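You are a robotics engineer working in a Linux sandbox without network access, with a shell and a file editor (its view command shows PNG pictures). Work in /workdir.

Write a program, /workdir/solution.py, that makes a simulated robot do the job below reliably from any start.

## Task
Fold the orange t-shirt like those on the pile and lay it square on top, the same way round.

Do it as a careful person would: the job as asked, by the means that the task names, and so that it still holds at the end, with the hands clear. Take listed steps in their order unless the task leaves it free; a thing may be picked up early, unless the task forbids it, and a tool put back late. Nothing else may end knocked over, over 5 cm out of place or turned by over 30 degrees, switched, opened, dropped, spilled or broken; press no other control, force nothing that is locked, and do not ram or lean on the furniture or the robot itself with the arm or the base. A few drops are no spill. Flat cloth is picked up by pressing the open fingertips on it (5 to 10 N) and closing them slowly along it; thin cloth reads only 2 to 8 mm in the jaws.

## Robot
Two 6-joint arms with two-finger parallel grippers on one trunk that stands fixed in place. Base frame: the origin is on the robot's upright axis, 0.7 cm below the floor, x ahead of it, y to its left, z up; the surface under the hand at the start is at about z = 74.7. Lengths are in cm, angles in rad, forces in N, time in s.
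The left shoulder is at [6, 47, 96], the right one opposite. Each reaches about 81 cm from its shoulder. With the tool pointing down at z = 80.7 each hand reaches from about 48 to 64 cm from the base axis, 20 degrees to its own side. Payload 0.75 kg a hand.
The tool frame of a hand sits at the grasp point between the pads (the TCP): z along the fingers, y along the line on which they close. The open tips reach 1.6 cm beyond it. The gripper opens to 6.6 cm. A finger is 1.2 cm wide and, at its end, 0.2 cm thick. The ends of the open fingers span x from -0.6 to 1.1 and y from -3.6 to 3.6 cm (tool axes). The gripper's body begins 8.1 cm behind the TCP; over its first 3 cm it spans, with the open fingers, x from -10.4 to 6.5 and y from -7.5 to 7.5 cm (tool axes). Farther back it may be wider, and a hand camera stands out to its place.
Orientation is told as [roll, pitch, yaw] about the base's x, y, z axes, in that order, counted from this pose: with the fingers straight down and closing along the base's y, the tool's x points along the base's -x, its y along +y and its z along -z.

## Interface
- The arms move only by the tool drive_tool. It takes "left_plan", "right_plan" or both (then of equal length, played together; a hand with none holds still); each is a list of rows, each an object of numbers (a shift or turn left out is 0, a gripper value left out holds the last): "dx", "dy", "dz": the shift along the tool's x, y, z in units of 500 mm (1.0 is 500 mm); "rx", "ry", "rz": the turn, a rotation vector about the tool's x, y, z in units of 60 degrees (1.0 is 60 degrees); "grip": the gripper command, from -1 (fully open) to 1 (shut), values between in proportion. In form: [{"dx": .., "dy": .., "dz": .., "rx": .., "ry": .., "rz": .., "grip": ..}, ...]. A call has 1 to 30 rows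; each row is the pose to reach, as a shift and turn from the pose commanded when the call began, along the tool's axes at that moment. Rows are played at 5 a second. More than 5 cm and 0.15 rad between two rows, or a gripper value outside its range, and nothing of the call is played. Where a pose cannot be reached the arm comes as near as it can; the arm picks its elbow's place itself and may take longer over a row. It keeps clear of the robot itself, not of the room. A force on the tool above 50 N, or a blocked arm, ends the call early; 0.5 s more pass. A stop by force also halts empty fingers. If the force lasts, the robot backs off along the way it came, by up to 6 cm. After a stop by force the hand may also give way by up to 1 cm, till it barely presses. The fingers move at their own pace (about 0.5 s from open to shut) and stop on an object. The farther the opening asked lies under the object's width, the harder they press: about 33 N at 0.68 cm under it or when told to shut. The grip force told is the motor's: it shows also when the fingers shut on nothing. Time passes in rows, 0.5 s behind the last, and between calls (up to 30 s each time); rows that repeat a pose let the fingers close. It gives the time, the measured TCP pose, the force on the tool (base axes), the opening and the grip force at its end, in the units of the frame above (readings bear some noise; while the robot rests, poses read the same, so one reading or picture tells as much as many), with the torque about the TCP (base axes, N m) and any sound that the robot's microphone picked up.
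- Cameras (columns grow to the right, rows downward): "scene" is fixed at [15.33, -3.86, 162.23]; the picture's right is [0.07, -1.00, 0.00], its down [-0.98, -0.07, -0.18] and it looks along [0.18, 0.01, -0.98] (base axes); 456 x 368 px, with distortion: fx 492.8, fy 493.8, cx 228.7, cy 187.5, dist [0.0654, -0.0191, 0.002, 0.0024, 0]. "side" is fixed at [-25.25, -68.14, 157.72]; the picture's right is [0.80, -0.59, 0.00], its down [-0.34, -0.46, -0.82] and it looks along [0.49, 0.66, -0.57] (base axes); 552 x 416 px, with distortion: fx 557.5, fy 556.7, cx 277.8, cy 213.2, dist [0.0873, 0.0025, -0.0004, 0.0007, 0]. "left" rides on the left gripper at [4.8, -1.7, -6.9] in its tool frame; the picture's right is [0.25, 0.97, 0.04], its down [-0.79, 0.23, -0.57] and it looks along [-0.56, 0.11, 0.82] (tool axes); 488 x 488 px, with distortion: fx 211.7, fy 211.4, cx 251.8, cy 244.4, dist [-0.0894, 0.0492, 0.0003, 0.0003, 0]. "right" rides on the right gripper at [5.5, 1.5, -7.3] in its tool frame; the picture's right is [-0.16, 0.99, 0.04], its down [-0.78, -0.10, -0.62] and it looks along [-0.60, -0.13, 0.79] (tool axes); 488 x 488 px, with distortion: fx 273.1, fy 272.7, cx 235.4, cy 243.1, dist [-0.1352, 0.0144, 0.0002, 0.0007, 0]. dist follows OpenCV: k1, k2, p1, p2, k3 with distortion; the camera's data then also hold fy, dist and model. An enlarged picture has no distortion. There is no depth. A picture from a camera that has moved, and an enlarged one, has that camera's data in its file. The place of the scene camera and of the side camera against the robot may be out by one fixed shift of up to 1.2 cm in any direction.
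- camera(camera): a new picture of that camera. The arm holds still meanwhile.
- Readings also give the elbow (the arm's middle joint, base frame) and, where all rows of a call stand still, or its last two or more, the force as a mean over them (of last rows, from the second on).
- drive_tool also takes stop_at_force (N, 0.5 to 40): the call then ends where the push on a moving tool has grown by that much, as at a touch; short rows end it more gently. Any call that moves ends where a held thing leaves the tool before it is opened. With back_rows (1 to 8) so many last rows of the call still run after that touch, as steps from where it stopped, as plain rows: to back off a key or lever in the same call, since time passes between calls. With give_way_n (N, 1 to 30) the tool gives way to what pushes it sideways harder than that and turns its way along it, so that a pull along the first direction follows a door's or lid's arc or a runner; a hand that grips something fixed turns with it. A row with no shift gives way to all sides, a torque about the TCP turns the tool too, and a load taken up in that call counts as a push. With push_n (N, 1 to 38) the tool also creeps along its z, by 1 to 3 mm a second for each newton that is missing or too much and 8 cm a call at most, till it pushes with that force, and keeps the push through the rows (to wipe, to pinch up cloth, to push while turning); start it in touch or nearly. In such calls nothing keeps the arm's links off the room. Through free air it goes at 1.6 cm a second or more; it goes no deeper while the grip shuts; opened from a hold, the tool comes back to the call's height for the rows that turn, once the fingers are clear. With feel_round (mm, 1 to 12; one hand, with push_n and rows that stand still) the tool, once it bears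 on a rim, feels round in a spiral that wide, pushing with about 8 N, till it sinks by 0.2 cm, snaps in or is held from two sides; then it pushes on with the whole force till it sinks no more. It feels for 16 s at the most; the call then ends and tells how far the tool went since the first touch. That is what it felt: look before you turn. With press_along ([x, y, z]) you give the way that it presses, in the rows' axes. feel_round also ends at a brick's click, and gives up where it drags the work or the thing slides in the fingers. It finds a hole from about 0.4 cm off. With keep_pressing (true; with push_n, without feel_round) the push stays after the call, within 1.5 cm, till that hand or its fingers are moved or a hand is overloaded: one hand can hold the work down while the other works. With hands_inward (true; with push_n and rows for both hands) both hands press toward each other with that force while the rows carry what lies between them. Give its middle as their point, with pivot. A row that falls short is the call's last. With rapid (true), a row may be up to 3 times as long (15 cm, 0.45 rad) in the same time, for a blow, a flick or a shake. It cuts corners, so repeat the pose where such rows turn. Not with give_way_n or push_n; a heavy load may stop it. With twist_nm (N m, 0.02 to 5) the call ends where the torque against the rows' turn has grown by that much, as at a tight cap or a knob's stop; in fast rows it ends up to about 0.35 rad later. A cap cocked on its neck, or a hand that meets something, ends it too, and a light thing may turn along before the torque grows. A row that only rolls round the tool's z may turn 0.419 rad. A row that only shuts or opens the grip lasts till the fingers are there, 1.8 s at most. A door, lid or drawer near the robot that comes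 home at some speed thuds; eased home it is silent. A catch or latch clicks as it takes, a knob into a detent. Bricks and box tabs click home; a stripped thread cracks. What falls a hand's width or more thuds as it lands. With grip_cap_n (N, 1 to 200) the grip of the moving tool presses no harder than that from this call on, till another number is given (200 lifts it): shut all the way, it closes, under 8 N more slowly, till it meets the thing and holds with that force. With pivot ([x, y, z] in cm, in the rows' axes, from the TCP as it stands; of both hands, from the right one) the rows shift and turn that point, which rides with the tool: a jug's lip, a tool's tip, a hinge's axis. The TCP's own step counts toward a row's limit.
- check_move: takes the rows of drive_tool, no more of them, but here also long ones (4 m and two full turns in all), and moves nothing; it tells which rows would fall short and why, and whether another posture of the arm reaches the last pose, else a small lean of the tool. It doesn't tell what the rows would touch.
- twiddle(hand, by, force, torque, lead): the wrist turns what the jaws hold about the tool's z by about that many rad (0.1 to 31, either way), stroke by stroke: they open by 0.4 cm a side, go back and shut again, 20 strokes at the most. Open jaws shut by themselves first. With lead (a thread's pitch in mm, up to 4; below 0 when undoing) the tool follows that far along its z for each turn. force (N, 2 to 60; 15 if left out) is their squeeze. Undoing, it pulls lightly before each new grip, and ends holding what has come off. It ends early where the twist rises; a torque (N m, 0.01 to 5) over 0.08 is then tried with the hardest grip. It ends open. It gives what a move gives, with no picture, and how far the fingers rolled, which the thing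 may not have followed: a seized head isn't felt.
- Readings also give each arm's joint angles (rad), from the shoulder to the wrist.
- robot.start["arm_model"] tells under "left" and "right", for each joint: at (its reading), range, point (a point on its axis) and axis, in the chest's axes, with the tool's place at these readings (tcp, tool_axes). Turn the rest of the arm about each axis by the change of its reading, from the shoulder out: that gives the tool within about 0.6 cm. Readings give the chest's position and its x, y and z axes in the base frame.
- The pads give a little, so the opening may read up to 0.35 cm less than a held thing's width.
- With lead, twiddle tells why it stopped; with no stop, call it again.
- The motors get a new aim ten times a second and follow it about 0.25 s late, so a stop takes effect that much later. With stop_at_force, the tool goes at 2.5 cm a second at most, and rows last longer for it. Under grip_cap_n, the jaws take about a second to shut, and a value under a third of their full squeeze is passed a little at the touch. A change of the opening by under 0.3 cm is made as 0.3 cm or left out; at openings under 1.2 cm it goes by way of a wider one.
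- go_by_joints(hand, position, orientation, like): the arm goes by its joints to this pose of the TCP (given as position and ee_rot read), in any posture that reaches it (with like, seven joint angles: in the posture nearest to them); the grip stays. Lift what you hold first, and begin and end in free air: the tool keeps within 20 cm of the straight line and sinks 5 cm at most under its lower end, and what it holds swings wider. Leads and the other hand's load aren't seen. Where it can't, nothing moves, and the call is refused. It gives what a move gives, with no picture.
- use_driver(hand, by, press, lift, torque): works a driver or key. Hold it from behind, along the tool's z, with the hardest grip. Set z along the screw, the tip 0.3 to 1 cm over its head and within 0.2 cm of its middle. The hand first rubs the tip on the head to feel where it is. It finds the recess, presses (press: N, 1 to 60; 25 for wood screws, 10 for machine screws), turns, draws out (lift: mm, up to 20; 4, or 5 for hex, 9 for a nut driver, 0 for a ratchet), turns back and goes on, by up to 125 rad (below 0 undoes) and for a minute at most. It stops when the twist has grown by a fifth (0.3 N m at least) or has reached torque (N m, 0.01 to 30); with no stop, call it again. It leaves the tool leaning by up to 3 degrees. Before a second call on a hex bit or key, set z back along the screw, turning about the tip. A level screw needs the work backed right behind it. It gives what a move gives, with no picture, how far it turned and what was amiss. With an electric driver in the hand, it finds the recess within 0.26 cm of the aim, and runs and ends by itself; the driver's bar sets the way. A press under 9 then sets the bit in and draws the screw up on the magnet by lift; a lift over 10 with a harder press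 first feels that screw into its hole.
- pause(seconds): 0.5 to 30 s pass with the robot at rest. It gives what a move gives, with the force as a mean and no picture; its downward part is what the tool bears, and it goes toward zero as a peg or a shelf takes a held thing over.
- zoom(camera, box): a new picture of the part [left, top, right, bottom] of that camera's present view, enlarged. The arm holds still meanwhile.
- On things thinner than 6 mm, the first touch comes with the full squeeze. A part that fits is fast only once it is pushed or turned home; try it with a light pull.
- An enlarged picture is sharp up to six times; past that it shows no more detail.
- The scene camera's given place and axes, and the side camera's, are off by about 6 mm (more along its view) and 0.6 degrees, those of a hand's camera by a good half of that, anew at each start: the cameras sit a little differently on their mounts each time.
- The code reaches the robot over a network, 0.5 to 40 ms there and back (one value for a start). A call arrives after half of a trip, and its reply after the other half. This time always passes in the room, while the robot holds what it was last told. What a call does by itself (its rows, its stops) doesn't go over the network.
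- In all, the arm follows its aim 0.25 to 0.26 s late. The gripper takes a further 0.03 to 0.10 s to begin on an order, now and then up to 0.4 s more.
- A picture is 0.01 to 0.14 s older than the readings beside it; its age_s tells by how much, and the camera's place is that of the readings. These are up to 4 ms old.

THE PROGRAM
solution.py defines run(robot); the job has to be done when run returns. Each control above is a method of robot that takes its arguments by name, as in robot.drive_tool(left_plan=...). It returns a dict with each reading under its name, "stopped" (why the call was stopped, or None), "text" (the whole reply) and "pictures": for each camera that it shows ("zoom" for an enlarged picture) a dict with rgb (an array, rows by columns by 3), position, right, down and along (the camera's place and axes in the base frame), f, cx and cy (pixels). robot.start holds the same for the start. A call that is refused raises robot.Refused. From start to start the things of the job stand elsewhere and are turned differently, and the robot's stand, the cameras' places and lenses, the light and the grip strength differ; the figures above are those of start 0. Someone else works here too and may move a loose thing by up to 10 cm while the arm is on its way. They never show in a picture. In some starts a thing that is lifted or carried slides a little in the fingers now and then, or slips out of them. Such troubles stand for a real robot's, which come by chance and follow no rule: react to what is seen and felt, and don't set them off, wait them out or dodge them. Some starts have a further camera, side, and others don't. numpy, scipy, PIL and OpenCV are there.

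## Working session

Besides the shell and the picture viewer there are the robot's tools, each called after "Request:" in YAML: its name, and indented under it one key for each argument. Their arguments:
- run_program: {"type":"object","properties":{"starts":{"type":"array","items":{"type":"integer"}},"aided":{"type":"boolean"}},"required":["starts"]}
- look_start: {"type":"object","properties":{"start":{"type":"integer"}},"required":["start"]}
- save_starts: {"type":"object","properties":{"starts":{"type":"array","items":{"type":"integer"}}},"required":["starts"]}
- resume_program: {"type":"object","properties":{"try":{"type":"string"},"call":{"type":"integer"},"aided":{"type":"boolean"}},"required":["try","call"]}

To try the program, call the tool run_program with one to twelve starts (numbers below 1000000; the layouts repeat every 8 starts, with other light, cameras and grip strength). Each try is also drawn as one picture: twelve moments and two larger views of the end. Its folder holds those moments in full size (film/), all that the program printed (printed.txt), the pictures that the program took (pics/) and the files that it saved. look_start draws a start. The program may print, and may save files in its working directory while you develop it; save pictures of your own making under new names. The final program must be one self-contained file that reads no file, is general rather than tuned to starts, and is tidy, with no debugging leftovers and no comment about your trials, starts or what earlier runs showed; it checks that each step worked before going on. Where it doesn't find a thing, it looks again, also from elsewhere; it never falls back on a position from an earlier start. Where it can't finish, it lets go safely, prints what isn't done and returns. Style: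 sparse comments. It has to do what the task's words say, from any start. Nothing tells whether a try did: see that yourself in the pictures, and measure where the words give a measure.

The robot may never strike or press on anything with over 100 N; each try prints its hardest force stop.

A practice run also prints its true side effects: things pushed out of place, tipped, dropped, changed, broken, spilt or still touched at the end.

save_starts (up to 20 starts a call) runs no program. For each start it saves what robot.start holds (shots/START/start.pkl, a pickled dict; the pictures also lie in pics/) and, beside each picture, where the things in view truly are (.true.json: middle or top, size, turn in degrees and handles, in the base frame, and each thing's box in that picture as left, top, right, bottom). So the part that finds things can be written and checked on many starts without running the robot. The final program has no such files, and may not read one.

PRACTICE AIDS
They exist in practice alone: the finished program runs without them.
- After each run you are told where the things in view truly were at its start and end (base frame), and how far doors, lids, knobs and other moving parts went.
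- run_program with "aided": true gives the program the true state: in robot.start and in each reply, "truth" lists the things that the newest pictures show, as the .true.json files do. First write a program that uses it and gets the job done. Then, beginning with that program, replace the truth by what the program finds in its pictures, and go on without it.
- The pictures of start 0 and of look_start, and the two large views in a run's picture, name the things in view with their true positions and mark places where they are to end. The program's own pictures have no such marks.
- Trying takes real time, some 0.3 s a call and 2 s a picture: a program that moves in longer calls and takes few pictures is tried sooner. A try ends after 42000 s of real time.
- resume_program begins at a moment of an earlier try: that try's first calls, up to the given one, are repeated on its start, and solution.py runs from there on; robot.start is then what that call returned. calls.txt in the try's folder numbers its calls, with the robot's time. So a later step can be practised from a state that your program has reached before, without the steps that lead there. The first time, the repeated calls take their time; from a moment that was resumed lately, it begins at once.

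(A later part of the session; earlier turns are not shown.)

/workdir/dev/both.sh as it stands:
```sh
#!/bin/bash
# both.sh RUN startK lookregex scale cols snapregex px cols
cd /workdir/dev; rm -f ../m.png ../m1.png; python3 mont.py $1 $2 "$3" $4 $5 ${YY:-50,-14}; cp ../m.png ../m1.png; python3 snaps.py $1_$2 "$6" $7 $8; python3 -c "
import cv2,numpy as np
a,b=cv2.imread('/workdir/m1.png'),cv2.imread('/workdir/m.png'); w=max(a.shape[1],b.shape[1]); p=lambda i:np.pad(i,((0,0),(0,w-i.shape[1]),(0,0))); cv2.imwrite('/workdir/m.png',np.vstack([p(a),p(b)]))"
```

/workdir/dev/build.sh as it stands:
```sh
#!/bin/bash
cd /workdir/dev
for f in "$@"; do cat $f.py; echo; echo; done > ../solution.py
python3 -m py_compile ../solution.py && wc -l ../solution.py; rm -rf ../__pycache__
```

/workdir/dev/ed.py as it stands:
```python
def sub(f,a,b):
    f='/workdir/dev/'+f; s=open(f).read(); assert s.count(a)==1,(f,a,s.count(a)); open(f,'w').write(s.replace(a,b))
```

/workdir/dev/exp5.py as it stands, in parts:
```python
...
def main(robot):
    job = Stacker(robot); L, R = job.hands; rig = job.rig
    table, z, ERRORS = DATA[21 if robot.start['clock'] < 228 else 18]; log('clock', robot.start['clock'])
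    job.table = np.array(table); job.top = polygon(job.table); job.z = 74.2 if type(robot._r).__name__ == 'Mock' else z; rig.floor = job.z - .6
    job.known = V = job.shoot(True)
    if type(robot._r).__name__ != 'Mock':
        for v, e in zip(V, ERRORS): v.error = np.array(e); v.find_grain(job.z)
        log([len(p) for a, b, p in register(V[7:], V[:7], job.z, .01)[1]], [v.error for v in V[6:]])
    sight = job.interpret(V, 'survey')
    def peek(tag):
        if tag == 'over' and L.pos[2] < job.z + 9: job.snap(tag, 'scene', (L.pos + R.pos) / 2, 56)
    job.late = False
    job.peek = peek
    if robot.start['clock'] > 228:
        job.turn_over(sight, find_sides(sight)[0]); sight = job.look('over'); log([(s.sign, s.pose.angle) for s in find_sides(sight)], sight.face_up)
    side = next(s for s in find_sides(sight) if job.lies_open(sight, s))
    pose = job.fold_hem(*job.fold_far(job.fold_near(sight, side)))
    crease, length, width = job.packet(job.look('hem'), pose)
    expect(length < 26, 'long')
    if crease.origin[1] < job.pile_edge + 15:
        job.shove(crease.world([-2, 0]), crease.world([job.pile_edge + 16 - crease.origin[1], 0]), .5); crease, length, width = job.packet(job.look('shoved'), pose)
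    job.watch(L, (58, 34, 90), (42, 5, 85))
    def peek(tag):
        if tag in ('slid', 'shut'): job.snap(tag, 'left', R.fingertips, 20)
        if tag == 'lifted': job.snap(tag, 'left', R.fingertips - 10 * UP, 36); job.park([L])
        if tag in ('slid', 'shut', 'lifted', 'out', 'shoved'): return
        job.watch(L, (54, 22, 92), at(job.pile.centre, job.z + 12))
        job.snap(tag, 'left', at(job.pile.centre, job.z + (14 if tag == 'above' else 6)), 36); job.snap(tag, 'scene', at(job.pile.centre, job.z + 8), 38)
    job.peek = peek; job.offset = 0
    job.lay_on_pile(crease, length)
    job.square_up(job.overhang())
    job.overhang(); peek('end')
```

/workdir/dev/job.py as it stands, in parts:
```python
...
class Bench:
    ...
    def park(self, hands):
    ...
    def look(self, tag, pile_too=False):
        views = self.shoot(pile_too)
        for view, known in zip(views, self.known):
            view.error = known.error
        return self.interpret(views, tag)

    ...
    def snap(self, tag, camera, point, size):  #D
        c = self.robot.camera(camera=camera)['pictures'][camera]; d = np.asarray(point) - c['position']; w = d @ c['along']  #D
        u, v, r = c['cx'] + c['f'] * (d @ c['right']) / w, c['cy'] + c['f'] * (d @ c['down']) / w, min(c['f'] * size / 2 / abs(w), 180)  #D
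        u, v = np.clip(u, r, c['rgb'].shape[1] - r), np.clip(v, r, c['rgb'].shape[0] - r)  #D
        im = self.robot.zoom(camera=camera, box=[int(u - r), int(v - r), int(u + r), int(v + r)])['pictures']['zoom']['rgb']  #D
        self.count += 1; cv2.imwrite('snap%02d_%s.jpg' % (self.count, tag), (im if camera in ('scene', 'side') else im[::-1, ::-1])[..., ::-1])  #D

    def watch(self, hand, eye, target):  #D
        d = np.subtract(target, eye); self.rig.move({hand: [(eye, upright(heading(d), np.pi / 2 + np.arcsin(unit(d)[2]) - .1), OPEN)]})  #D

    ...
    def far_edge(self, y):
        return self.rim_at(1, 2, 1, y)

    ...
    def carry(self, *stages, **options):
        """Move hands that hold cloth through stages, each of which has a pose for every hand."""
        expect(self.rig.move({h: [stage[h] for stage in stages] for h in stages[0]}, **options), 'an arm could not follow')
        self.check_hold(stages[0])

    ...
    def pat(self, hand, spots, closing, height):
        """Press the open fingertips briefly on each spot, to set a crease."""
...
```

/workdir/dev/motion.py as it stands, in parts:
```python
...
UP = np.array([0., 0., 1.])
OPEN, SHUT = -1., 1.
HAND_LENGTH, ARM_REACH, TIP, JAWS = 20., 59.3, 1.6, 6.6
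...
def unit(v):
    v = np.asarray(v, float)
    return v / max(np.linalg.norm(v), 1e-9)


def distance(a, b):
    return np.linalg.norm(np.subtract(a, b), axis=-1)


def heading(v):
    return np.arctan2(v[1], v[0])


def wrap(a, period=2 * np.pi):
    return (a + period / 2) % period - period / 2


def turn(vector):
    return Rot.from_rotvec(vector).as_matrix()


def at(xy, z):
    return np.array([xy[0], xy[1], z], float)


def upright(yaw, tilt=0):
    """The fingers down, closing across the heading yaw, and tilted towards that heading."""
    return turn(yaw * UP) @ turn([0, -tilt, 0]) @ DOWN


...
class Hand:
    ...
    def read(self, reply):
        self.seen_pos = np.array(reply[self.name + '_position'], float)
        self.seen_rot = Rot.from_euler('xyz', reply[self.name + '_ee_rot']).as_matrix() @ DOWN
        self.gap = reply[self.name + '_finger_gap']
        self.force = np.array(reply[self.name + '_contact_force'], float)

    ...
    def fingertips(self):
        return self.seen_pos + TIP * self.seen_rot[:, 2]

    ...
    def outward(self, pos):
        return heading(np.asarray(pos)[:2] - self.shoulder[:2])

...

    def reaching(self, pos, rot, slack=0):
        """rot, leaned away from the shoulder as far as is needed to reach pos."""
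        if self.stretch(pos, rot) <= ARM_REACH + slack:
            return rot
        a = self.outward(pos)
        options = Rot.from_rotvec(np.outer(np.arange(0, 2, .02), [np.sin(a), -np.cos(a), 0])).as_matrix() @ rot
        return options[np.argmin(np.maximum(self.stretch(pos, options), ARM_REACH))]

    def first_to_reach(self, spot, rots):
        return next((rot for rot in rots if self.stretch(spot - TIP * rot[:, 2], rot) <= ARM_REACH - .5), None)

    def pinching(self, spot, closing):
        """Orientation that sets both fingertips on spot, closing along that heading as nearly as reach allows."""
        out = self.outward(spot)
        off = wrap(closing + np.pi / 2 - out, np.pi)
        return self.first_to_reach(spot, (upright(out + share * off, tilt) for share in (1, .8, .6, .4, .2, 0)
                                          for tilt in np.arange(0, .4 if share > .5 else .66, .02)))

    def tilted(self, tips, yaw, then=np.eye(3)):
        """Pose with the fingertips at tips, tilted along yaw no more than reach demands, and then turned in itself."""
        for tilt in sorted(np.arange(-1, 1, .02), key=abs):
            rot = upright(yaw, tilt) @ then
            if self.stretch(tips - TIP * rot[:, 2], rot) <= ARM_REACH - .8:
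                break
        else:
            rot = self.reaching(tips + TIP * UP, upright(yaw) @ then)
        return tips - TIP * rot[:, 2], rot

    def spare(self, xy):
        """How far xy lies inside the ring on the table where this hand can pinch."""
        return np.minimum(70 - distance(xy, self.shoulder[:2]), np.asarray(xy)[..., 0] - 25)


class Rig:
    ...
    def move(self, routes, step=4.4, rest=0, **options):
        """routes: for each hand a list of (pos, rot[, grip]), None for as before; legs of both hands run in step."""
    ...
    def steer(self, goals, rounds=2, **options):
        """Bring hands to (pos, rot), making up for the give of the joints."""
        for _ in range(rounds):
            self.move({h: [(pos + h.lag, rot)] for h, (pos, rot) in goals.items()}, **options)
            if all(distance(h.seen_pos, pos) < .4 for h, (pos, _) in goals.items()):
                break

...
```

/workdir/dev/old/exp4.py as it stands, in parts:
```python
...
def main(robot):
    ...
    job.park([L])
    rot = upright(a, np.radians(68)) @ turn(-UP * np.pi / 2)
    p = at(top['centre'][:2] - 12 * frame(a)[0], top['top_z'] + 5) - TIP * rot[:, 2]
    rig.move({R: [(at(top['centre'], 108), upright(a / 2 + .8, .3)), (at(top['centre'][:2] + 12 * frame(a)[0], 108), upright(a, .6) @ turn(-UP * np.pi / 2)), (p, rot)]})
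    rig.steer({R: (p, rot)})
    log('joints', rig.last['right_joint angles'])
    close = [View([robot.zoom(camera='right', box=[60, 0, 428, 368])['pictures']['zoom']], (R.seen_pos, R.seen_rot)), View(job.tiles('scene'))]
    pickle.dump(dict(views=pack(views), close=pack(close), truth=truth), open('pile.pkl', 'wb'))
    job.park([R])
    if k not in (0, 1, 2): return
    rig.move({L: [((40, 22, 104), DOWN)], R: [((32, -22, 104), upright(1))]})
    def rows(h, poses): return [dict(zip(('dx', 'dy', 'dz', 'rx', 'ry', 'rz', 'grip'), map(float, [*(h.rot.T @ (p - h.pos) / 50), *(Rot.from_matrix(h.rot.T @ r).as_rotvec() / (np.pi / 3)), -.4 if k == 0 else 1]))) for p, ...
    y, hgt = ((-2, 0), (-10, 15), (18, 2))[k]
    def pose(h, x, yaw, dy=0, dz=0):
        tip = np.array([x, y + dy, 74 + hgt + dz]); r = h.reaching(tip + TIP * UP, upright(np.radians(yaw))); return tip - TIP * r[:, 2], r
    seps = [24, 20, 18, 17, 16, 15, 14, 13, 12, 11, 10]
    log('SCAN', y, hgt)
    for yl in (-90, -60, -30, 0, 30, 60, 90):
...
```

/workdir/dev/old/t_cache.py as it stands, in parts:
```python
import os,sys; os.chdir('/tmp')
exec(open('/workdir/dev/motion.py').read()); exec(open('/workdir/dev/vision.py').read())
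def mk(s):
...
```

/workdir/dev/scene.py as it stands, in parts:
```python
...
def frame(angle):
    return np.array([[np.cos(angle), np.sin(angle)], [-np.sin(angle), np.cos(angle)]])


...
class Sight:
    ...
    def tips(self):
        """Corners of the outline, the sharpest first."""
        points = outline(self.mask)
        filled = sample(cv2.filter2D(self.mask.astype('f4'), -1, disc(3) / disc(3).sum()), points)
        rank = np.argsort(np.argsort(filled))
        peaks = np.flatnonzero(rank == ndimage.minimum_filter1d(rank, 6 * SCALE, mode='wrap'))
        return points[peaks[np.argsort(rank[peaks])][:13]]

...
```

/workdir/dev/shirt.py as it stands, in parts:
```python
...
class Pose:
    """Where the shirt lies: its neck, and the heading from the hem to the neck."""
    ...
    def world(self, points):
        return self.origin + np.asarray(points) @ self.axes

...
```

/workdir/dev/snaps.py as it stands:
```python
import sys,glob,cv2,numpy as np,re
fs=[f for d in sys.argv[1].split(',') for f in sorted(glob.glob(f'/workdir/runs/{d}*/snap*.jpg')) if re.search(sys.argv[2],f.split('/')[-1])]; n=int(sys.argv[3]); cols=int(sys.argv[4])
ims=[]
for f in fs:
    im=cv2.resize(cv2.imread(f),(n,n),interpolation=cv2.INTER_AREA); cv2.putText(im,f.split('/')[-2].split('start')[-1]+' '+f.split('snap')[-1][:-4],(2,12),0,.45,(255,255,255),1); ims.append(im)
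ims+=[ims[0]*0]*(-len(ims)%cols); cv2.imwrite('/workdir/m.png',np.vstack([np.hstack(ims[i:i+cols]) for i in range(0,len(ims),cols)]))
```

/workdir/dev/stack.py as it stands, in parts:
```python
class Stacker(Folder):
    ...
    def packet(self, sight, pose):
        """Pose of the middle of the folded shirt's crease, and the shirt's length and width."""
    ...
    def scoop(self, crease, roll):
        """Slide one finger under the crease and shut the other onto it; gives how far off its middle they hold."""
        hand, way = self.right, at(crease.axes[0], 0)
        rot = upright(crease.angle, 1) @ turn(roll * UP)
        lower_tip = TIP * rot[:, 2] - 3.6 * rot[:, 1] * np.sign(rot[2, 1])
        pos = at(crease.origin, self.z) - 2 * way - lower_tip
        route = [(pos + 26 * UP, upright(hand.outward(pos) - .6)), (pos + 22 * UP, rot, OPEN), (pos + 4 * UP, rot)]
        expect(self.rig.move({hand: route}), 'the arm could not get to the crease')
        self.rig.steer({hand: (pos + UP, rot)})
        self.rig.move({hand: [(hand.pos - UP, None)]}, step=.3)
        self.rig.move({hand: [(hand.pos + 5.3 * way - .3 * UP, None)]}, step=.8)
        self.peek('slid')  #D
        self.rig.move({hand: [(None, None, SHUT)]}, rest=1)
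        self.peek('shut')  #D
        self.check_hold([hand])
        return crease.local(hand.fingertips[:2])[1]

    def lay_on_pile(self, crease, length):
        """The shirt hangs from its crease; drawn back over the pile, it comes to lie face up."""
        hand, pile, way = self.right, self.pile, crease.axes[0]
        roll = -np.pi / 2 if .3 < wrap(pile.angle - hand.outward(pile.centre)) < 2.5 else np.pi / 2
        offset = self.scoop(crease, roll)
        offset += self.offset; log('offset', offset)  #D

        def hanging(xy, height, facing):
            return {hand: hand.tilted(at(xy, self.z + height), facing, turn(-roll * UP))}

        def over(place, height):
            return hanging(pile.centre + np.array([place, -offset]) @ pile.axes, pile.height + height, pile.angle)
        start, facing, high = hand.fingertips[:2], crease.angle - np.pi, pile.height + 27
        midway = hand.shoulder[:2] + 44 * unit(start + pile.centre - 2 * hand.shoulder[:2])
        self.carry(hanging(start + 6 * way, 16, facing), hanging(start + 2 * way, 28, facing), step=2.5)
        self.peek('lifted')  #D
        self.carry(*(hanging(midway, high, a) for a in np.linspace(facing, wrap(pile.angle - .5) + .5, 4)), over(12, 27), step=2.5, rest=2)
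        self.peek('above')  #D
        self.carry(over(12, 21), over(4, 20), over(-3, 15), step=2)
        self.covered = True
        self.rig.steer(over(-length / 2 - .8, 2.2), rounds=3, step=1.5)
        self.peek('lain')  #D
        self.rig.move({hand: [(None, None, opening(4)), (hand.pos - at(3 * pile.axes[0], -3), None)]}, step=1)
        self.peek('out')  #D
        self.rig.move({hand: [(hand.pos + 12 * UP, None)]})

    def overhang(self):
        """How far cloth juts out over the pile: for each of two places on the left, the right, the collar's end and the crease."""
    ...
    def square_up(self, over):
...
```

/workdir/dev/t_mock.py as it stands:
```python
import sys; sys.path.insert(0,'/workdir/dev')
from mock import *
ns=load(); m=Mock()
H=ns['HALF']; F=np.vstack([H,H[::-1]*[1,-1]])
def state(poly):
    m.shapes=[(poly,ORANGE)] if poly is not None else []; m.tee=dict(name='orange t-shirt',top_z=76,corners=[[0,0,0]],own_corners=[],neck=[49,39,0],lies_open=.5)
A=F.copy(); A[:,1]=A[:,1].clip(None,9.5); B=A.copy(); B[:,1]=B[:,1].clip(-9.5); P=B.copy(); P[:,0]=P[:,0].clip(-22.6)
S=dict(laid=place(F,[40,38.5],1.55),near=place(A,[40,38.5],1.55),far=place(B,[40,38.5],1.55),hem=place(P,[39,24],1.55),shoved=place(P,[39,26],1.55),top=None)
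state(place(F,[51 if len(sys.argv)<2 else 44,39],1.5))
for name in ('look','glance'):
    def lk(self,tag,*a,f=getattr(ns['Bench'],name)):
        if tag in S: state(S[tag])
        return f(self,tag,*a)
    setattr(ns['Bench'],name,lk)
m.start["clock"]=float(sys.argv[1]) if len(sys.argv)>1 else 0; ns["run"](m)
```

View /workdir/m.png

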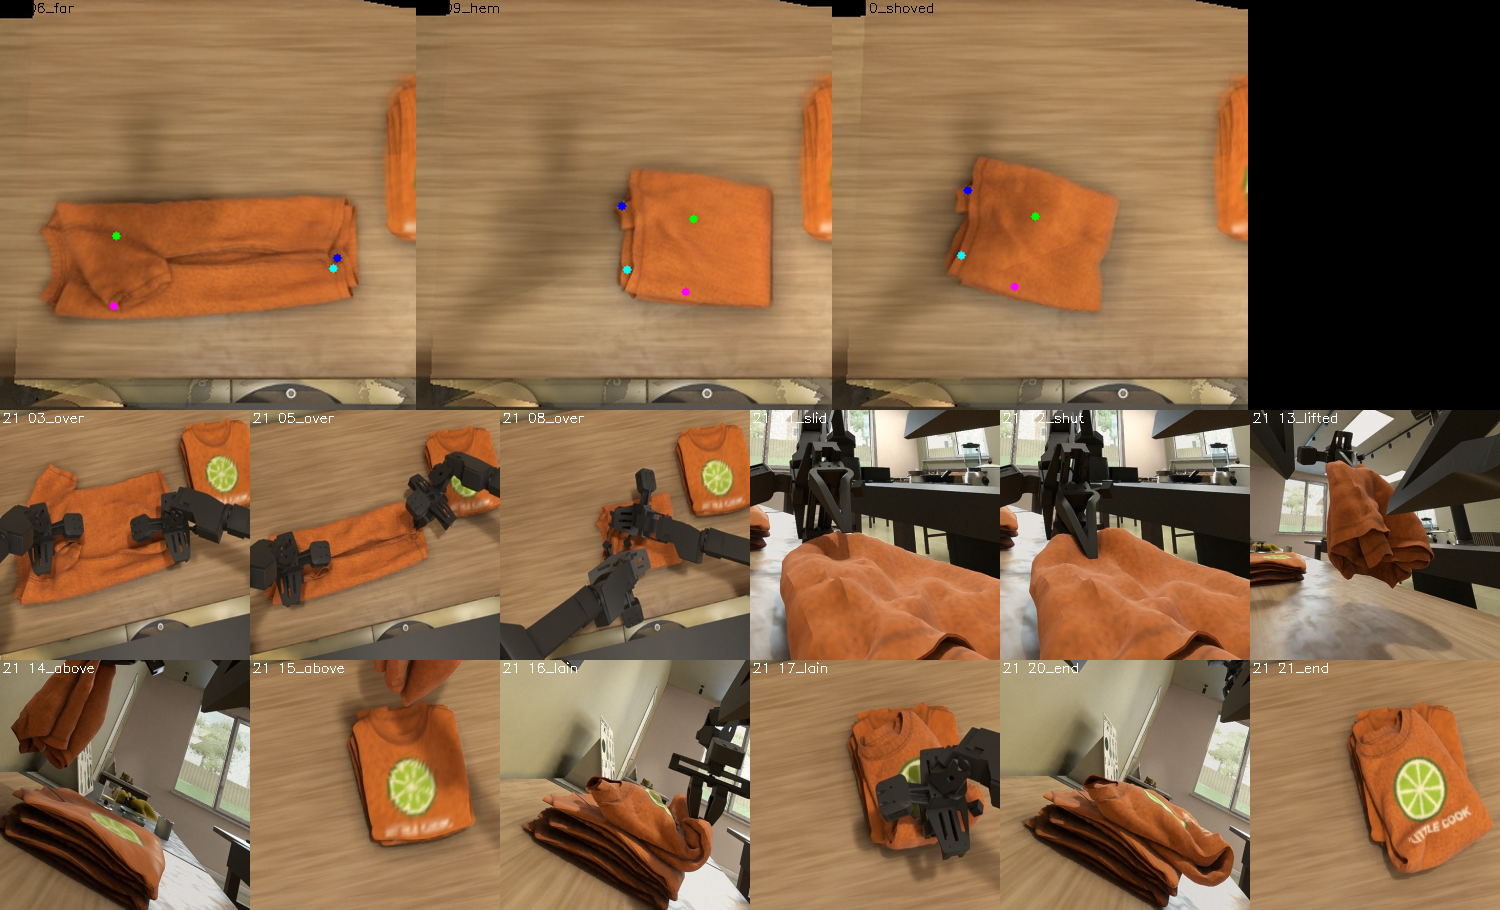

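```bash
cd /workdir/dev; grep -A16 "^offset" ../runs/022_start21/log.txt | grep -v "^  l" | cut -c1-140;  grep -B8 "^offset" ../runs/022_start21/log.txt | cut -c1-140; python3 snaps.py 022_start21 "13_|14_|16_|20_|21_" 500 3; grep -n "zoom" ../runs/022_start21/calls.txt | awk '{print $1,$2}' | cut -d: -f2 | awk '$2>305' | tr '\n' ';'; grep "^LOOK.*hem" -B1 ../runs/022_start21/log.txt | cut -c1-150
```

```text
offset -0.8729314574508671
  r t374.2 (47s) cmd [ 42.9  14.1 102.7] err [-0.2  0.  -4.1] F [-1.2 -0.2 -4.8] gap 0.88 
  r t386.4 (101s) cmd [ 41.1 -15.7 107.7] err [-0.4 -0.2 -1. ] F [-7.5 -6.5 -5. ] gap 0.79 
  r t389.3 (41s) cmd [ 64.6 -18.4 107.3] err [-0.2  0.  -1.7] F [-13.5  -7.9  -3.9] gap 0.77 
  r t395.8 (67s) cmd [ 50.8 -17.8  95.8] err [ 0.2 -0.3 -1.8] F [11.   6.4 -0.2] gap 0.75 
  r t398.4 (66s) cmd [ 41.1 -17.1  84.8] err [ 0.1 -0.5 -1.4] F [ 8.6  4.8 -1.9] gap 0.75 
  r t399.1 (18s) cmd [ 41.2 -16.9  84.4] err [ 0.  -0.7 -0.9] F [ 2.3 -0.2  0.1] gap 0.75 
  r t399.8 (17s) cmd [ 41.3 -16.7  83.9] err [-0.  -0.7 -0.6] F [-2.2 -4.4  1.4] gap 0.75 
  r t402.5 (34s) cmd [ 38.3 -16.6  86.9] err [ 0.1 -0.5 -1.4] F [ 6.9  4.9 -2. ] gap 4.05 
  r t403.6 (11s) cmd [ 38.3 -16.6  98.9] err [ 0.  -0.3 -1.9] F [-0.1 -0.7 -3.8] gap 4.05 
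  r t408.4 (3s) cmd [ 30. -45. 112.] err [-0.1  0.1 -0.9] F [ 0.1  0.5 -3. ] gap 6.60 
  r t410.5 (2s) cmd [ 34. -21. 119.] err [ 0.  -0.3 -0.7] F [-6.  -6.  -8.3] gap 6.60 
 [ -8.2  -8.5  -9.   -9.4  -9.7  -9.9 -10.1 -10.4]] [[31.9, 9.2, 75.6], [48.5, 6.5, 74.5], [55.2, 27.1, 74.8], [37.2, 31.5, 76.6]] 4.4500000
  l t360.2 (3s) cmd [58. 34. 90.] err [-0.4 -0.2 -1.1] F [-14.4  -0.9   1. ] gap 6.56 
  r t364.8 (3s) cmd [40.2  7.3 81.7] err [-0.4 -0.1 -0.6] F [1.8 1.3 2.3] gap 6.60 
  r t365.5 (0s) cmd [40.6  7.4 79.4] err [-1.  -0.4 -1.3] F [-4.1 -5.2  4.6] gap 6.60 
  r t366.2 (0s) cmd [41.2  7.8 80. ] err [-0.8 -0.4 -1.3] F [-5.9 -6.6  3.9] gap 6.60 
  r t367.6 (1s) cmd [41.2  7.8 79. ] err [-0.8 -0.4 -1.3] F [-4.6 -5.3  5. ] gap 6.60 
  r t369.5 (13s) cmd [42.6 12.9 78.7] err [-0.  -0.8 -1.4] F [-4.4 -7.6  5.8] gap 6.60 
  r t371.3 (24s) cmd [42.6 12.9 78.7] err [-0.1 -0.7 -1.6] F [-5.2 -7.4  4.4] gap 0.88 
offset -0.8729314574508671
301 312.3;302 312.3;303 312.3;304 312.4;310 320.0;316 330.6;317 330.6;318 330.6;319 330.6;321 332.6;322 332.6;323 332.6;324 332.6;326 333.8;327 333.8;328 333.8;329 333.8;331 335.0;332 335.0;333 335.0;334 335.1;341 350.4;342 350.4;343 350.4;344 350.4;346 352.4;347 352.4;348 352.4;349 352.4;351 353.8;352 353.8;353 353.9;354 353.9;356 355.0;357 355.0;358 355.1;359 355.1;367 369.5;370 371.3;373 374.3;379 392.8;381 392.9;388 400.6;390 400.6;394 408.4;395 408.4;396 408.4;397 408.5;399 410.5;400 410.5;401 410.5;402 410.6;404 411.7;405 411.7;406 411.8;407 411.8;409 412.9;410 412.9;411 413.0;412 413.0;414 414.9;415 414.9;417 416.3;418 416.3;420 420.8;421 420.9;422 420.9;423 420.9;425 422.8;426 422.9;427 422.9;428 422.9;430 424.1;431 424.1;432 424.1;433 424.1;435 425.3;436 425.3;437 425.3;438 425.3;440 427.3;441 427.3;443 428.7;444 428.7;447 433.5;449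 433.5;  r t335.0 (1s) cmd [ 41. -19. 120.] err [ 0.4  0.1 -1. ] F [6.2 5.  6.3] gap 6.60 
LOOK 9 hem area 430 [[48.3, 18.3, 74.7], [38.6, 17.5, 74.9], [46.3, 7.3, 75.6], [35.2, 8.6, 75.6]] [41.8, 17.4, 74.1] 0.25 real 710
```

View /workdir/m.png

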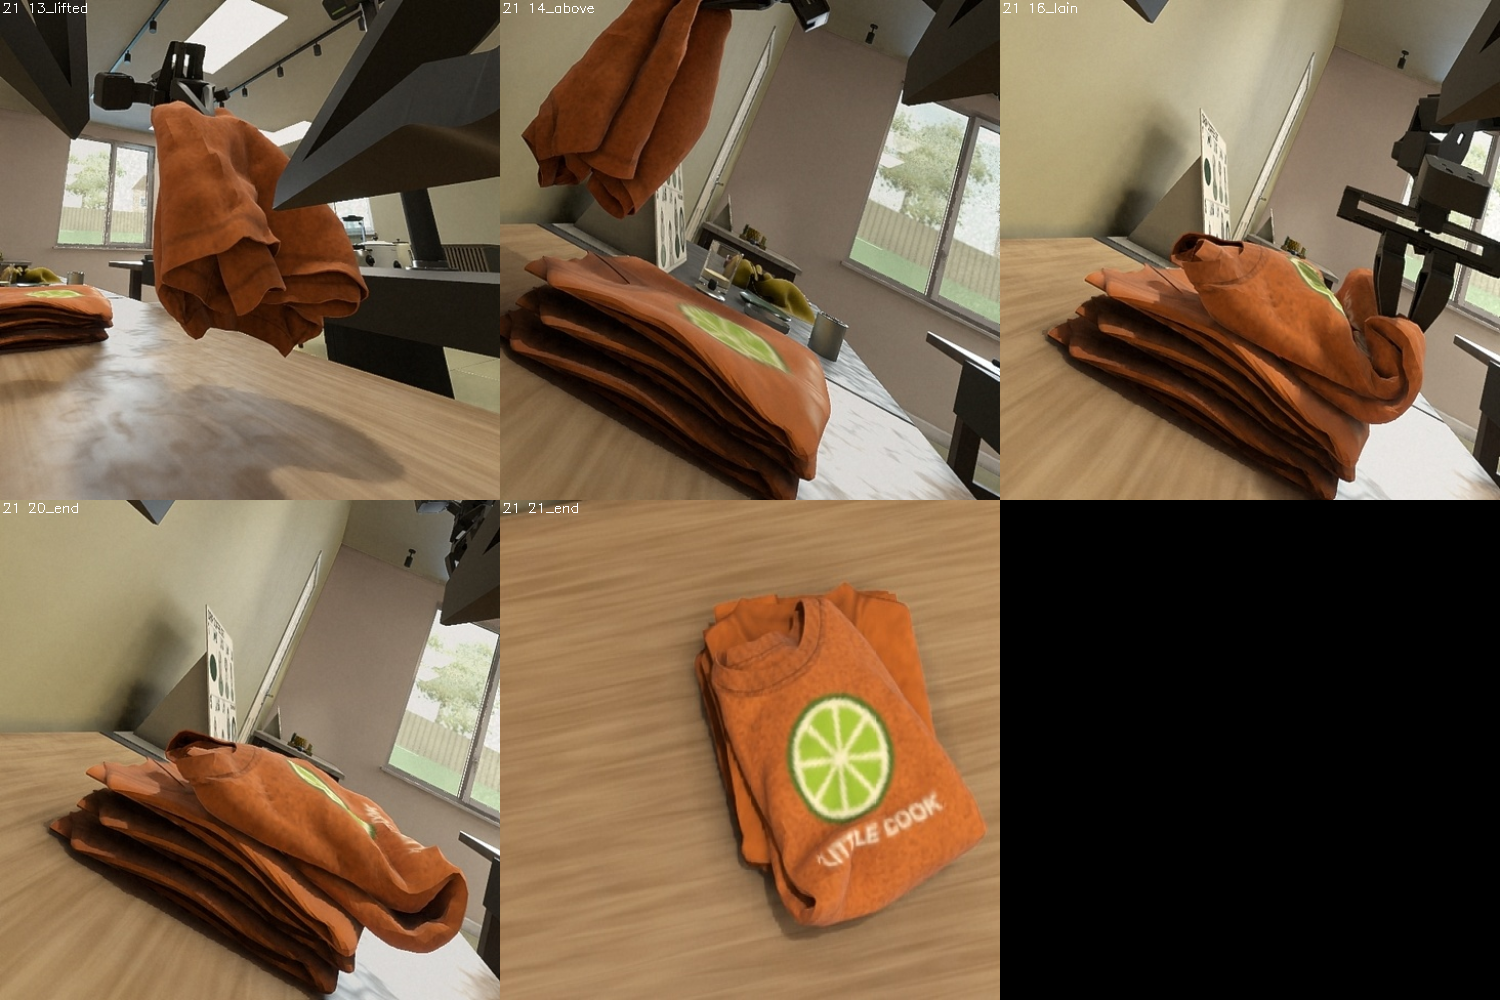

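```bash
cd /workdir/dev; python3 - <<'E'
from ed import sub
s=open('motion.py').read(); i=s.index("    def tilted"); j=s.index("    def spare")
s=s[:i]+'''    def tilted(self, tips, yaw, wanted, then):
        """Pose with the fingertips at tips, tilted along yaw as nearly as wanted as the arm allows, and then turned in itself."""
        rots = (upright(yaw, tilt) @ then for tilt in sorted(np.arange(-1, 1.1, .02), key=lambda t: abs(t - wanted)))
        rot = self.first_to_reach(tips, (rot for rot in rots if tips[0] - HAND_LENGTH * rot[0, 2] > 24))
        if rot is None:
            rot = self.reaching(tips + TIP * UP, upright(yaw) @ then)
        return tips - TIP * rot[:, 2], rot

'''+s[j:]
open('motion.py','w').write(s)
sub('stack.py',"def hanging(xy, height, facing):","def hanging(xy, height, facing, tilt=0):")
sub('stack.py',"facing, turn(-roll * UP))}","facing, tilt, turn(-roll * UP))}")
sub('stack.py',"def over(place, height):","def over(place, height, tilt=0):")
sub('stack.py',"pile.height + height, pile.angle)","pile.height + height, pile.angle, tilt)")
sub('stack.py',"self.carry(over(12, 21), over(4, 20), over(-3, 15), step=2)","self.carry(over(13, 20), over(6, 18.5, .2), over(0, 14, .5), step=2)\n        self.peek('half')  #D")
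sub('stack.py',"over(-length / 2 - .8, 2.2)","over(-length / 2 + 3, 2.5, 1)")
sub('stack.py',"over(12, 27)","over(13, 25)")
sub('stack.py',"(hand.pos - at(3 * pile.axes[0], -3), None)","(hand.pos - 5 * hand.rot[:, 2] - at(pile.axes[0], 0), None)")
s=open('exp5.py').read()
i=s.index("    def peek(tag):"); j=s.index("    job.watch(L, (58, 34, 90)")
s=s[:i]+'''    pose = Pose(0, 0, 1.5)
    crease, length, width = job.packet(sight, pose)
    job.watch(L, (66, 16, 86), at(crease.origin, job.z))
    job.snap('before', 'left', at(crease.world([6, 0]), job.z + 2), 26)
    job.pat(R, crease.world([[1.8, 4.4], [1.8, -4.4], [1.8, 0]]), crease.angle + np.pi / 2, .3)
    rig.move({R: [(R.pos + [-5, -15, 10], None)]})
    job.snap('after', 'left', at(crease.world([6, 0]), job.z + 2), 26)
    spot = crease.world([12, 0]); rot = L.pinching(at(spot, job.z + 1), 0); low = at(spot, job.z + 1) - TIP * rot[:, 2]
    rig.move({L: [(L.pos + 12 * UP, None), (low + 12 * UP, rot, OPEN), (low + 4 * UP, rot)]}, rest=1)
    rig.move({L: [(low + L.lag, rot)]}, step=1)
    rig.move({L: [(L.pos + [-2, 12, 0], rot)]}, step=1.2)
    rig.move({L: [(L.pos + 10 * UP, rot)]})
    crease, length, width = job.packet(job.look('shoved'), pose)
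'''+s[j:]
s=s.replace("job.watch(L, (58, 34, 90), (42, 5, 85))","job.watch(L, (66, 30, 92), (42, 5, 92))").replace("R.fingertips - 10 * UP, 36); job.park([L])","R.fingertips - 10 * UP, 36); job.snap(tag, 'scene', R.fingertips - 10 * UP, 36); job.park([L])")
s=s.replace("    job.square_up(job.overhang())\n","")
open('exp7.py','w').write(s)
E
sed 's/^state(place.*/state(place(P,[42,18,][:2],1.5))/' t_mock.py > t_mock7.py
./build.sh motion vision scene shirt job unfold fold stack shim exp7; python3 t_mock7.py 2>&1 | tail; tail -1 /tmp/mock/log.txt; sed -i "s/DATA\[21 if robot.start\['clock'\] < 228 else 18\]/DATA[21]/" exp7.py; ./build.sh motion vision scene shirt job unfold fold stack shim exp7
```

```text
1255 ../solution.py
limit right [6] [ 43. -38.  89.] [ 0.15 -0.03  2.44  1.59  0.17 -3.35] ['lay_on_pile:1172']
singular right [ 43. -38.  89.] [ 0.15 -0.03  2.44  1.59  0.17 -3.35] ['lay_on_pile:1172']
fast right [ 43. -38.  89.] [ 0.15 -0.03  2.44  1.59  0.17 -3.35] ['lay_on_pile:1172']
limit left [6] [54. 22. 92.] [-0.11  0.79  1.38 -1.41  1.45 -4.12] ['lay_on_pile:1173', 'peek:1249', 'watch:805']
limit right [6] [ 39. -40.  83.] [ 0.04  0.25  2.74  2.74  0.86 -4.64] ['lay_on_pile:1174']
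limit right [6] [ 34. -42.  90.] [-0.1  -0.27  2.88  2.3   0.57 -4.24] ['lay_on_pile:1176']
limit left [6] [54. 22. 96.] [-0.11  0.72  1.37 -1.4   1.47 -4.21] ['overhang:1180', 'look:759', 'shoot:720', 'park:712']
limit right [6] [ 34. -42.  99.] [-0.1  -0.66  2.7   1.22  0.44 -3.04] ['overhang:1180', 'look:759', 'shoot:720', 'park:712']
limit left [6] [ 31.  41. 113.] [-0.23 -0.32  1.66 -0.    1.8  -6.52] ['overhang:1180', 'look:759', 'shoot:725']
limit left [6] [ 42.  19. 118.] [-0.74  0.17  0.99  0.19  1.63 -6.89] ['peek:1249', 'watch:805']
real 10.210859537124634
1255 ../solution.py
```

```bash
cd /workdir/dev; python3 - <<'E'
from ed import sub
sub('motion.py',"    def reaching(","""    def at_ease(self, pos, rot):
        \"\"\"Whether the wrist is well clear of the trunk, of its joints' ends and of being straight.\"\"\"
        wrist = pos - HAND_LENGTH * rot[:, 2] - self.shoulder
        length = np.linalg.norm(wrist)
        forearm = upright(heading(wrist), np.arcsin(min(length / 60, 1)) + np.arcsin(wrist[2] / length))
        twist, bend, roll = Rot.from_matrix(forearm.T @ rot).as_euler('ZYZ')
        return wrist[0] > 18 and abs(twist) < 1.8 and bend > .35 and abs(roll) < 2.75

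    def reaching(""")
sub('motion.py',"if tips[0] - HAND_LENGTH * rot[0, 2] > 24))","if self.at_ease(tips - TIP * rot[:, 2], rot)))")
E
cat > /tmp/a.py <<'E'
exec(open('/workdir/dev/off.py').read())
sys.path.insert(0,'/workdir/dev'); from ik import ik
st={'chest position':[0,0,96],'arm_model':{n: {'point': [None, [6, 47 * s, 0]]} for n, s in (('left', 1), ('right', -1))}}
for n in ('left','right'): st.update({n+'_position':[0,0,0],n+'_ee_rot':[0,0,0],n+'_finger_gap':0,n+'_contact_force':[0,0,0]})
L,R=Hand('left',st),Hand('right',st)
for c, a in list(zip([(49.4,-36.4),(48.4,-26.4),(41.8,-33.2),(47,-44.6),(38.6,-38),(53.8,-19.7),(50.9,-34.5),(42.7,-45.1)], [24,-36,41,-83,48,-2,18,33])):
    a=np.radians(a); out=[]
    for roll in (np.pi/2,-np.pi/2):
        p,r=R.tilted(at(c-8*frame(a)[0],82),a,1,turn(-roll*UP)); out+=[np.arccos(-r[2,2]).round(2),ik('right',p,r)[1:]]
    print(round(np.degrees(a)),round(wrap(a-R.outward(c)),2),*out)
E
python3 /tmp/a.py
```

```text
24 0.18 0.38 [ 0.13  2.31  0.3   0.35 -2.12] 0.38 [0.13 2.31 0.3  0.35 1.03]
-36 -1.08 1.0 [ 0.63  1.81 -1.12  1.2   0.82] 1.0 [ 0.63  1.81 -1.12  1.2  -2.33]
41 0.35 0.7 [0.03 2.68 1.83 0.47 2.24] 0.7 [ 0.03  2.68  1.83  0.47 -0.9 ]
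-83 -1.51 1.0 [ 0.76  1.54 -0.82  1.52  0.87] 1.0 [ 0.76  1.54 -0.82  1.52 -2.27]
48 0.57 0.68 [0.02 2.68 1.35 0.65 2.3 ] 0.68 [ 0.02  2.68  1.35  0.65 -0.84]
-2 -0.55 1.0 [ 0.51  2.08 -1.76  0.77  0.92] 1.0 [ 0.51  2.08 -1.76  0.77 -2.23]
18 0.04 0.38 [ 0.17  2.26  0.07  0.34 -1.7 ] 0.38 [0.17 2.26 0.07 0.34 1.44]
33 0.52 0.72 [0.07 2.63 1.51 0.63 2.26] 0.72 [ 0.07  2.63  1.51  0.63 -0.88]
```

```bash
cd /workdir/dev; python3 - <<'E'
from ed import sub
sub('stack.py',"over(6, 18.5, .2), over(0, 14, .5)","over(6, 18.5, .2), over(0, 14, .4)")
sub('stack.py',"over(-length / 2 + 3, 2.5, 1)","over(-length / 2 + 2.6, 3, .45)")
sub('exp7.py',"        job.watch(L, (54, 22, 92)","        if tag == 'above': rig.move({L: [((50, 25, 105), upright(-1.5, .5))]})\n        job.watch(L, (54, 22, 92)")
E
./build.sh motion vision scene shirt job unfold fold stack shim exp7; python3 t_mock7.py 2>&1 | tail; tail -1 /tmp/mock/log.txt
```

```text
1264 ../solution.py
limit left [6] [39. 19. 90.] [-0.69  0.35  1.64  0.    1.15 -5.4 ] ['look:767', 'shoot:728', 'park:720']
limit left [6] [ 31.  41. 113.] [-0.23 -0.32  1.66 -0.    1.8  -6.52] ['look:767', 'shoot:733']
limit left [6] [66. 30. 96.] [ 0.03  1.04  0.62 -1.2   1.5  -8.77] ['lay_on_pile:1174', 'peek:1255', 'park:720']
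limit left [6] [ 32.  43. 111.] [-0.12 -0.34  1.74 -0.03  1.71 -6.28] ['lay_on_pile:1176', 'peek:1257']
limit left [6] [ 51.  25. 103.] [-0.24  0.34  1.33 -0.62  1.33 -4.89] ['lay_on_pile:1176', 'peek:1258', 'watch:813']
limit left [6] [54. 22. 92.] [-0.11  0.79  1.38 -1.41  1.45 -4.12] ['lay_on_pile:1178', 'peek:1258', 'watch:813']
limit left [6] [54. 22. 92.] [-0.11  0.79  1.38 -1.41  1.45 -4.12] ['lay_on_pile:1181', 'peek:1258', 'watch:813']
limit left [6] [54. 22. 96.] [-0.11  0.72  1.37 -1.4   1.47 -4.21] ['overhang:1188', 'look:767', 'shoot:728', 'park:720']
limit left [6] [ 31.  41. 113.] [-0.23 -0.32  1.66 -0.    1.8  -6.52] ['overhang:1188', 'look:767', 'shoot:733']
limit left [6] [ 42.  19. 118.] [-0.74  0.17  0.99  0.19  1.63 -6.89] ['peek:1258', 'watch:813']
real 10.056084632873535
```

Request:
resume_program:
  try: "022_start21"
  call: 334
  aided: true

```text
start 21: the program ran to its end; ended at 459 s after 142 calls; force stops 0; side effects: none; picture: runs/023_start21/film.png
truly, at the start (base frame, cm): orange t-shirt middle [46.9, 9.9, 76.9], its own corners (two of the hem, then the upper outer ends) [[41.6, 13.6, 74.0], [47.7, 13.1, 75.9], [52.3, 3.9, 73.9], [41.3, 17.0, 73.9]], the middle of its top edge [58.8, 10.7, 74.0], 20% lying open; folded orange t-shirt middle [53.8, -19.8, 78.7]; folded orange t-shirt middle [53.7, -20.4, 76.7]; folded orange t-shirt middle [54.3, -19.7, 74.8]
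truly, at the end (base frame, cm): orange t-shirt middle [56.5, -20.0, 82.4], its own corners (two of the hem, then the upper outer ends) [[63.8, -13.9, 81.0], [52.2, -19.8, 80.2], [60.5, -16.1, 84.0], [61.8, -26.3, 82.4]], the middle of its top edge [62.7, -18.7, 79.9], 20% lying open; folded orange t-shirt middle [53.9, -18.3, 78.4]; folded orange t-shirt middle [53.8, -19.2, 76.5]; folded orange t-shirt middle [54.4, -18.8, 74.7]
```

```bash
cd /workdir/dev; grep -v "^  [lr] .*[0-9] $\|^LOOK\|^laid" ../runs/023_start21/log.txt | cut -c1-260 | sed -n 4,52p; ./both.sh 023 start21 "survey|shoved" 1 3 "." 300 5
```

```text
pile [ 53.87 -20.04] -1 [22.12 19.8   5.08]
packet [42.74  7.1 ] 86.55755262154938 size 23.1 18.9 fill 0.97 [[ 10.9  12.1  12.1  10.9  11.1  11.3  11.5  11.1]
 [-11.3 -11.4 -11.3 -11.4 -11.5 -11.6 -11.8 -11.9]] [[  9.3   9.4   9.5   9.5   9.6   9.5   9.4   9.1]
 [ -9.   -8.8  -9.1  -9.4  -9.6  -9.7  -9.9 -10. ]] [[32.8, -4.6, 75.8], [50.4, -4.5, 74.6], [53.2, 16.9, 75.1], [34.8, 18.3, 76.7]] 4.550000000000011
  ! None ['left hand out of reach, approached as far as the arm can: row 22 (row 22: joint 2 at its end (1 is at the shoulder); short by 1.1 cm and 0.122 rad)']
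  ! None ['left hand out of reach, approached as far as the arm can: row 13 (row 13: joint 6 at its end (1 is at the shoulder); short by 1.2 cm and 0.14 rad)']
  ! None ['left hand out of reach, approached as far as the arm can: row 1 (row 1: joint 6 at its end (1 is at the shoulder); short by 0.6 cm and 0.052 rad)']
  ! None ['left hand out of reach, approached as far as the arm can: row 1 (row 1: joint 6 at its end (1 is at the shoulder); short by 0.9 cm and 0.122 rad)']
  ! None ['left hand out of reach, approached as far as the arm can: row 1 (row 1: joint 6 at its end (1 is at the shoulder); short by 1.0 cm and 0.122 rad)']
  ! None ['left hand out of reach, approached as far as the arm can: row 1 (row 1: joint 6 at its end (1 is at the shoulder); short by 3.1 cm and 0.0 rad)']
packet [43.02  6.89] 86.46035442416111 size 23.4 19.2 fill 0.96 [[ 10.9  11.9  12.4  11.2  11.2  11.3  11.5  11.4]
 [-11.2 -11.4 -11.6 -11.6 -11.7 -11.8 -12.  -11.9]] [[  9.5   9.5   9.7   9.7   9.7   9.6   9.5   9.3]
 [ -8.8  -9.   -9.2  -9.7  -9.8 -10.  -10.  -10.1]] [[33.1, -4.7, 75.7], [50.2, -4.5, 73.9], [53.2, 16.9, 74.8], [34.7, 18.2, 76.7]] 4.450000000000003
offset -1.3493840642956791
overhang [[0.5984888577479701, 0.898488857747969], [0.8984888577479708, -2.401511142252029], [2.3397659458558255, 1.9397659458558252], [-1.4602340541441752, 1.2397659458558206]] lime [[5.1, -3.2], [5.2, -1.7], [4.8, 0.8]]
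true [[-9.6, 5.5], [-3.0, -10.1], [10.7, -8.2], [11.9, 10.0]] pile [[-11.4, -5.4], [7.7, -9.9], [13.3, 8.0], [-7.8, 12.5]] neck [8.81 1.5 ] thick 6.1000000000000085
real 1336.8719806671143
```

View /workdir/m.png

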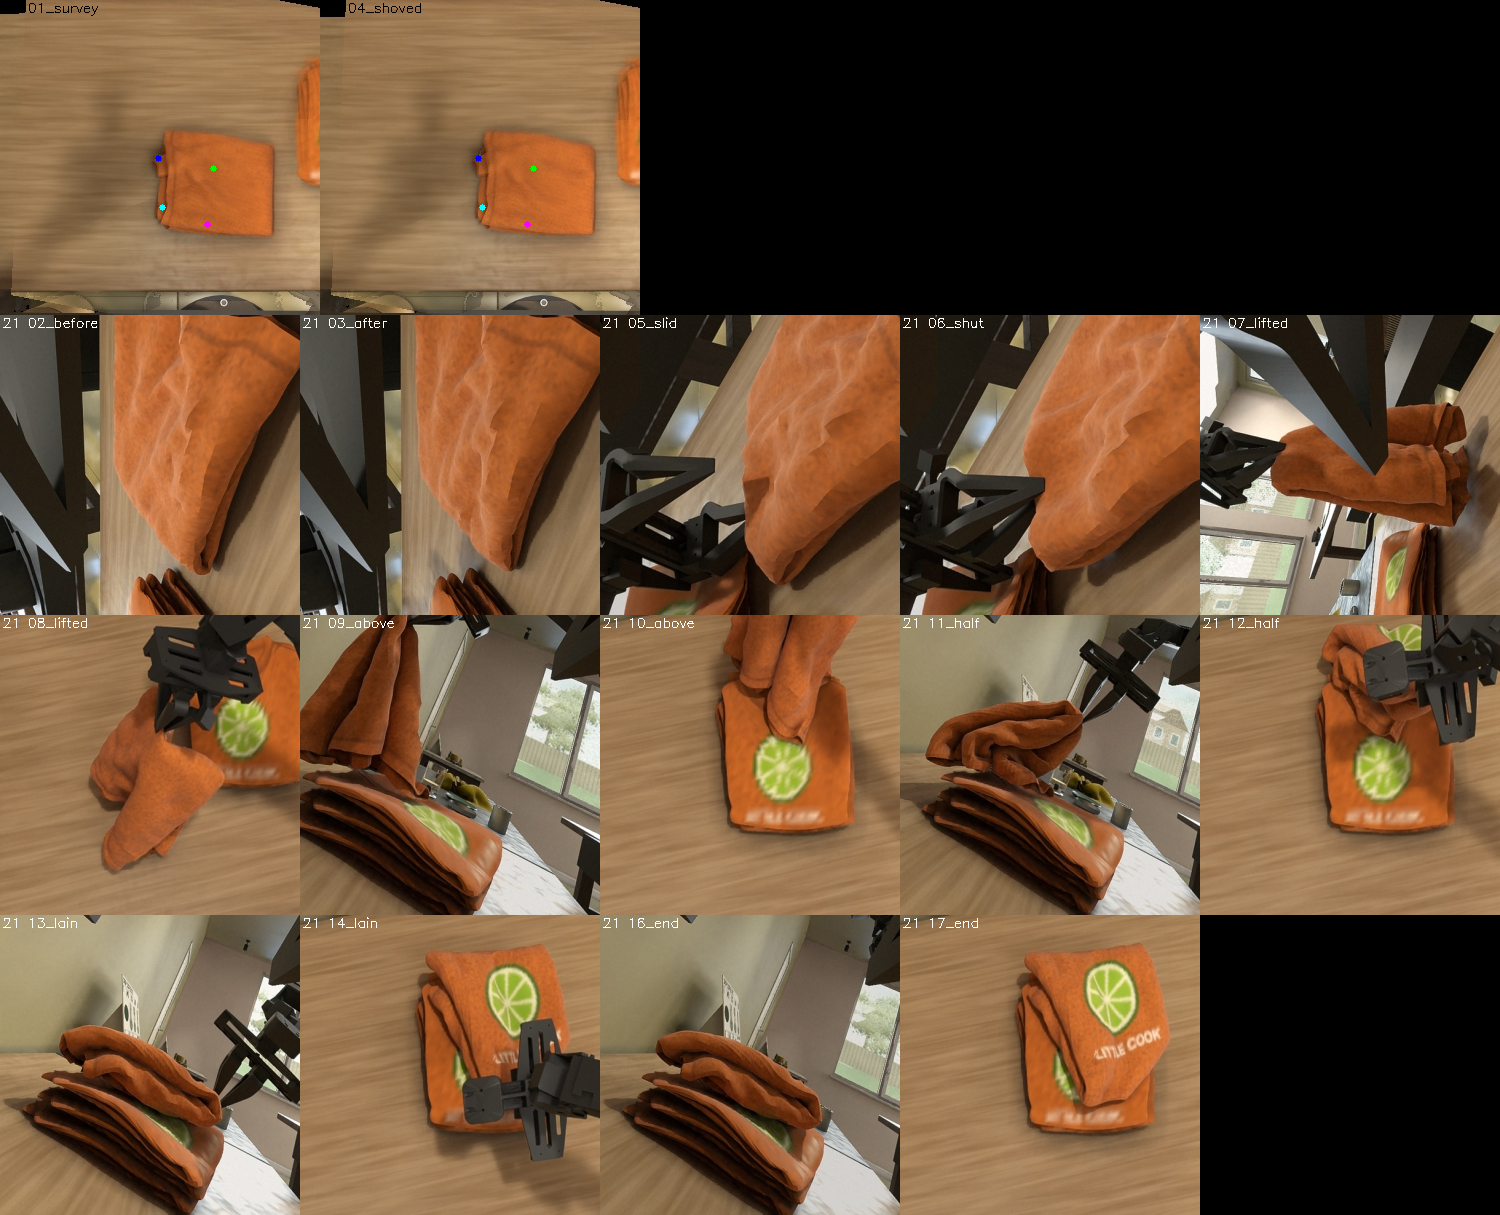

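```bash
cd /workdir/dev; python3 - <<'E'
from ed import sub
sub('job.py',"d = np.subtract(target, eye); self.rig.move({hand: [(eye, upright(heading(d), np.pi / 2 + np.arcsin(unit(d)[2]) - .1), OPEN)]})  #D",
"d = np.subtract(target, eye); far = distance(hand.pos, eye) > 1  #D\n        if far: self.rig.move({hand: [(at(eye, 104), upright(heading(d), .3), OPEN), (eye, upright(heading(d), np.pi / 2 + np.arcsin(unit(d)[2]) - .1))]})  #D")
sub('stack.py',"hand.pos + 5.3 * way","hand.pos + 7 * way")
s=open('stack.py').read(); i=s.index("        self.carry(*(hanging(midway"); j=s.index("        self.peek('lain')")
s=s[:i]+'''        beyond = max(a for a in range(14, 23) if a == 14 or hand.spare(pile.centre + a * pile.axes[0]) > -2
                     and pile.centre[0] + a * pile.axes[0, 0] < self.far_edge(pile.centre[1]) - 4)
        self.carry(*(hanging(midway, high, a) for a in np.linspace(facing, wrap(pile.angle - .5) + .5, 4)), over(beyond, 25), step=2.5, rest=2)
        self.peek('above')  #D
        self.covered = True
        self.carry(over(beyond, 17), over(beyond - 3, 12), over(11, 7, .45), step=1.5)
        self.peek('edge')  #D
        self.carry(over(2, 5.5, .45), step=1.5)
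        self.peek('half')  #D
        self.rig.steer(over(-length / 2 + 2.6, 3, .45), rounds=3, step=1.5)
'''+s[j:]
open('stack.py','w').write(s)
s=open('exp7.py').read()
i=s.index("    job.watch(L, (66, 16, 86)"); j=s.index("    spot = crease.world")
s=s[:i]+"    job.park([R])\n"+s[j:]
i=s.index("    job.watch(L, (66, 30, 92)"); j=s.index("    job.peek = peek")
s=s[:i]+'''    job.watch(L, (58, 40, 94), (42, 5, 96))
    def peek(tag):
        if tag == 'shut': job.snap(tag, 'scene', R.fingertips + [0, 8, 0], 32)
        if tag == 'lifted': job.snap(tag, 'left', R.fingertips - 10 * UP, 36); job.snap(tag, 'scene', R.fingertips - 10 * UP, 36)
        if tag in ('slid', 'shut', 'lifted', 'out', 'shoved'): return
        job.watch(L, (58, 22, 92), at(job.pile.centre + [8, 0], job.z + 16))
        job.snap(tag, 'left', at((job.pile.centre + R.fingertips[:2]) / 2 + [4, 0], job.z + (14 if tag == 'above' else 6)), 36)
        if tag != 'above': job.snap(tag, 'scene', at(job.pile.centre + [4, 0], job.z + 8), 38)
'''+s[j:]
s=s.replace("(L.pos + 12 * UP, None), ","")
open('exp7.py','w').write(s)
E
./build.sh motion vision scene shirt job unfold fold stack shim exp7; python3 t_mock7.py 2>&1 | tail; tail -1 /tmp/mock/log.txt
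```

```text
1265 ../solution.py
real 9.93356442451477
```

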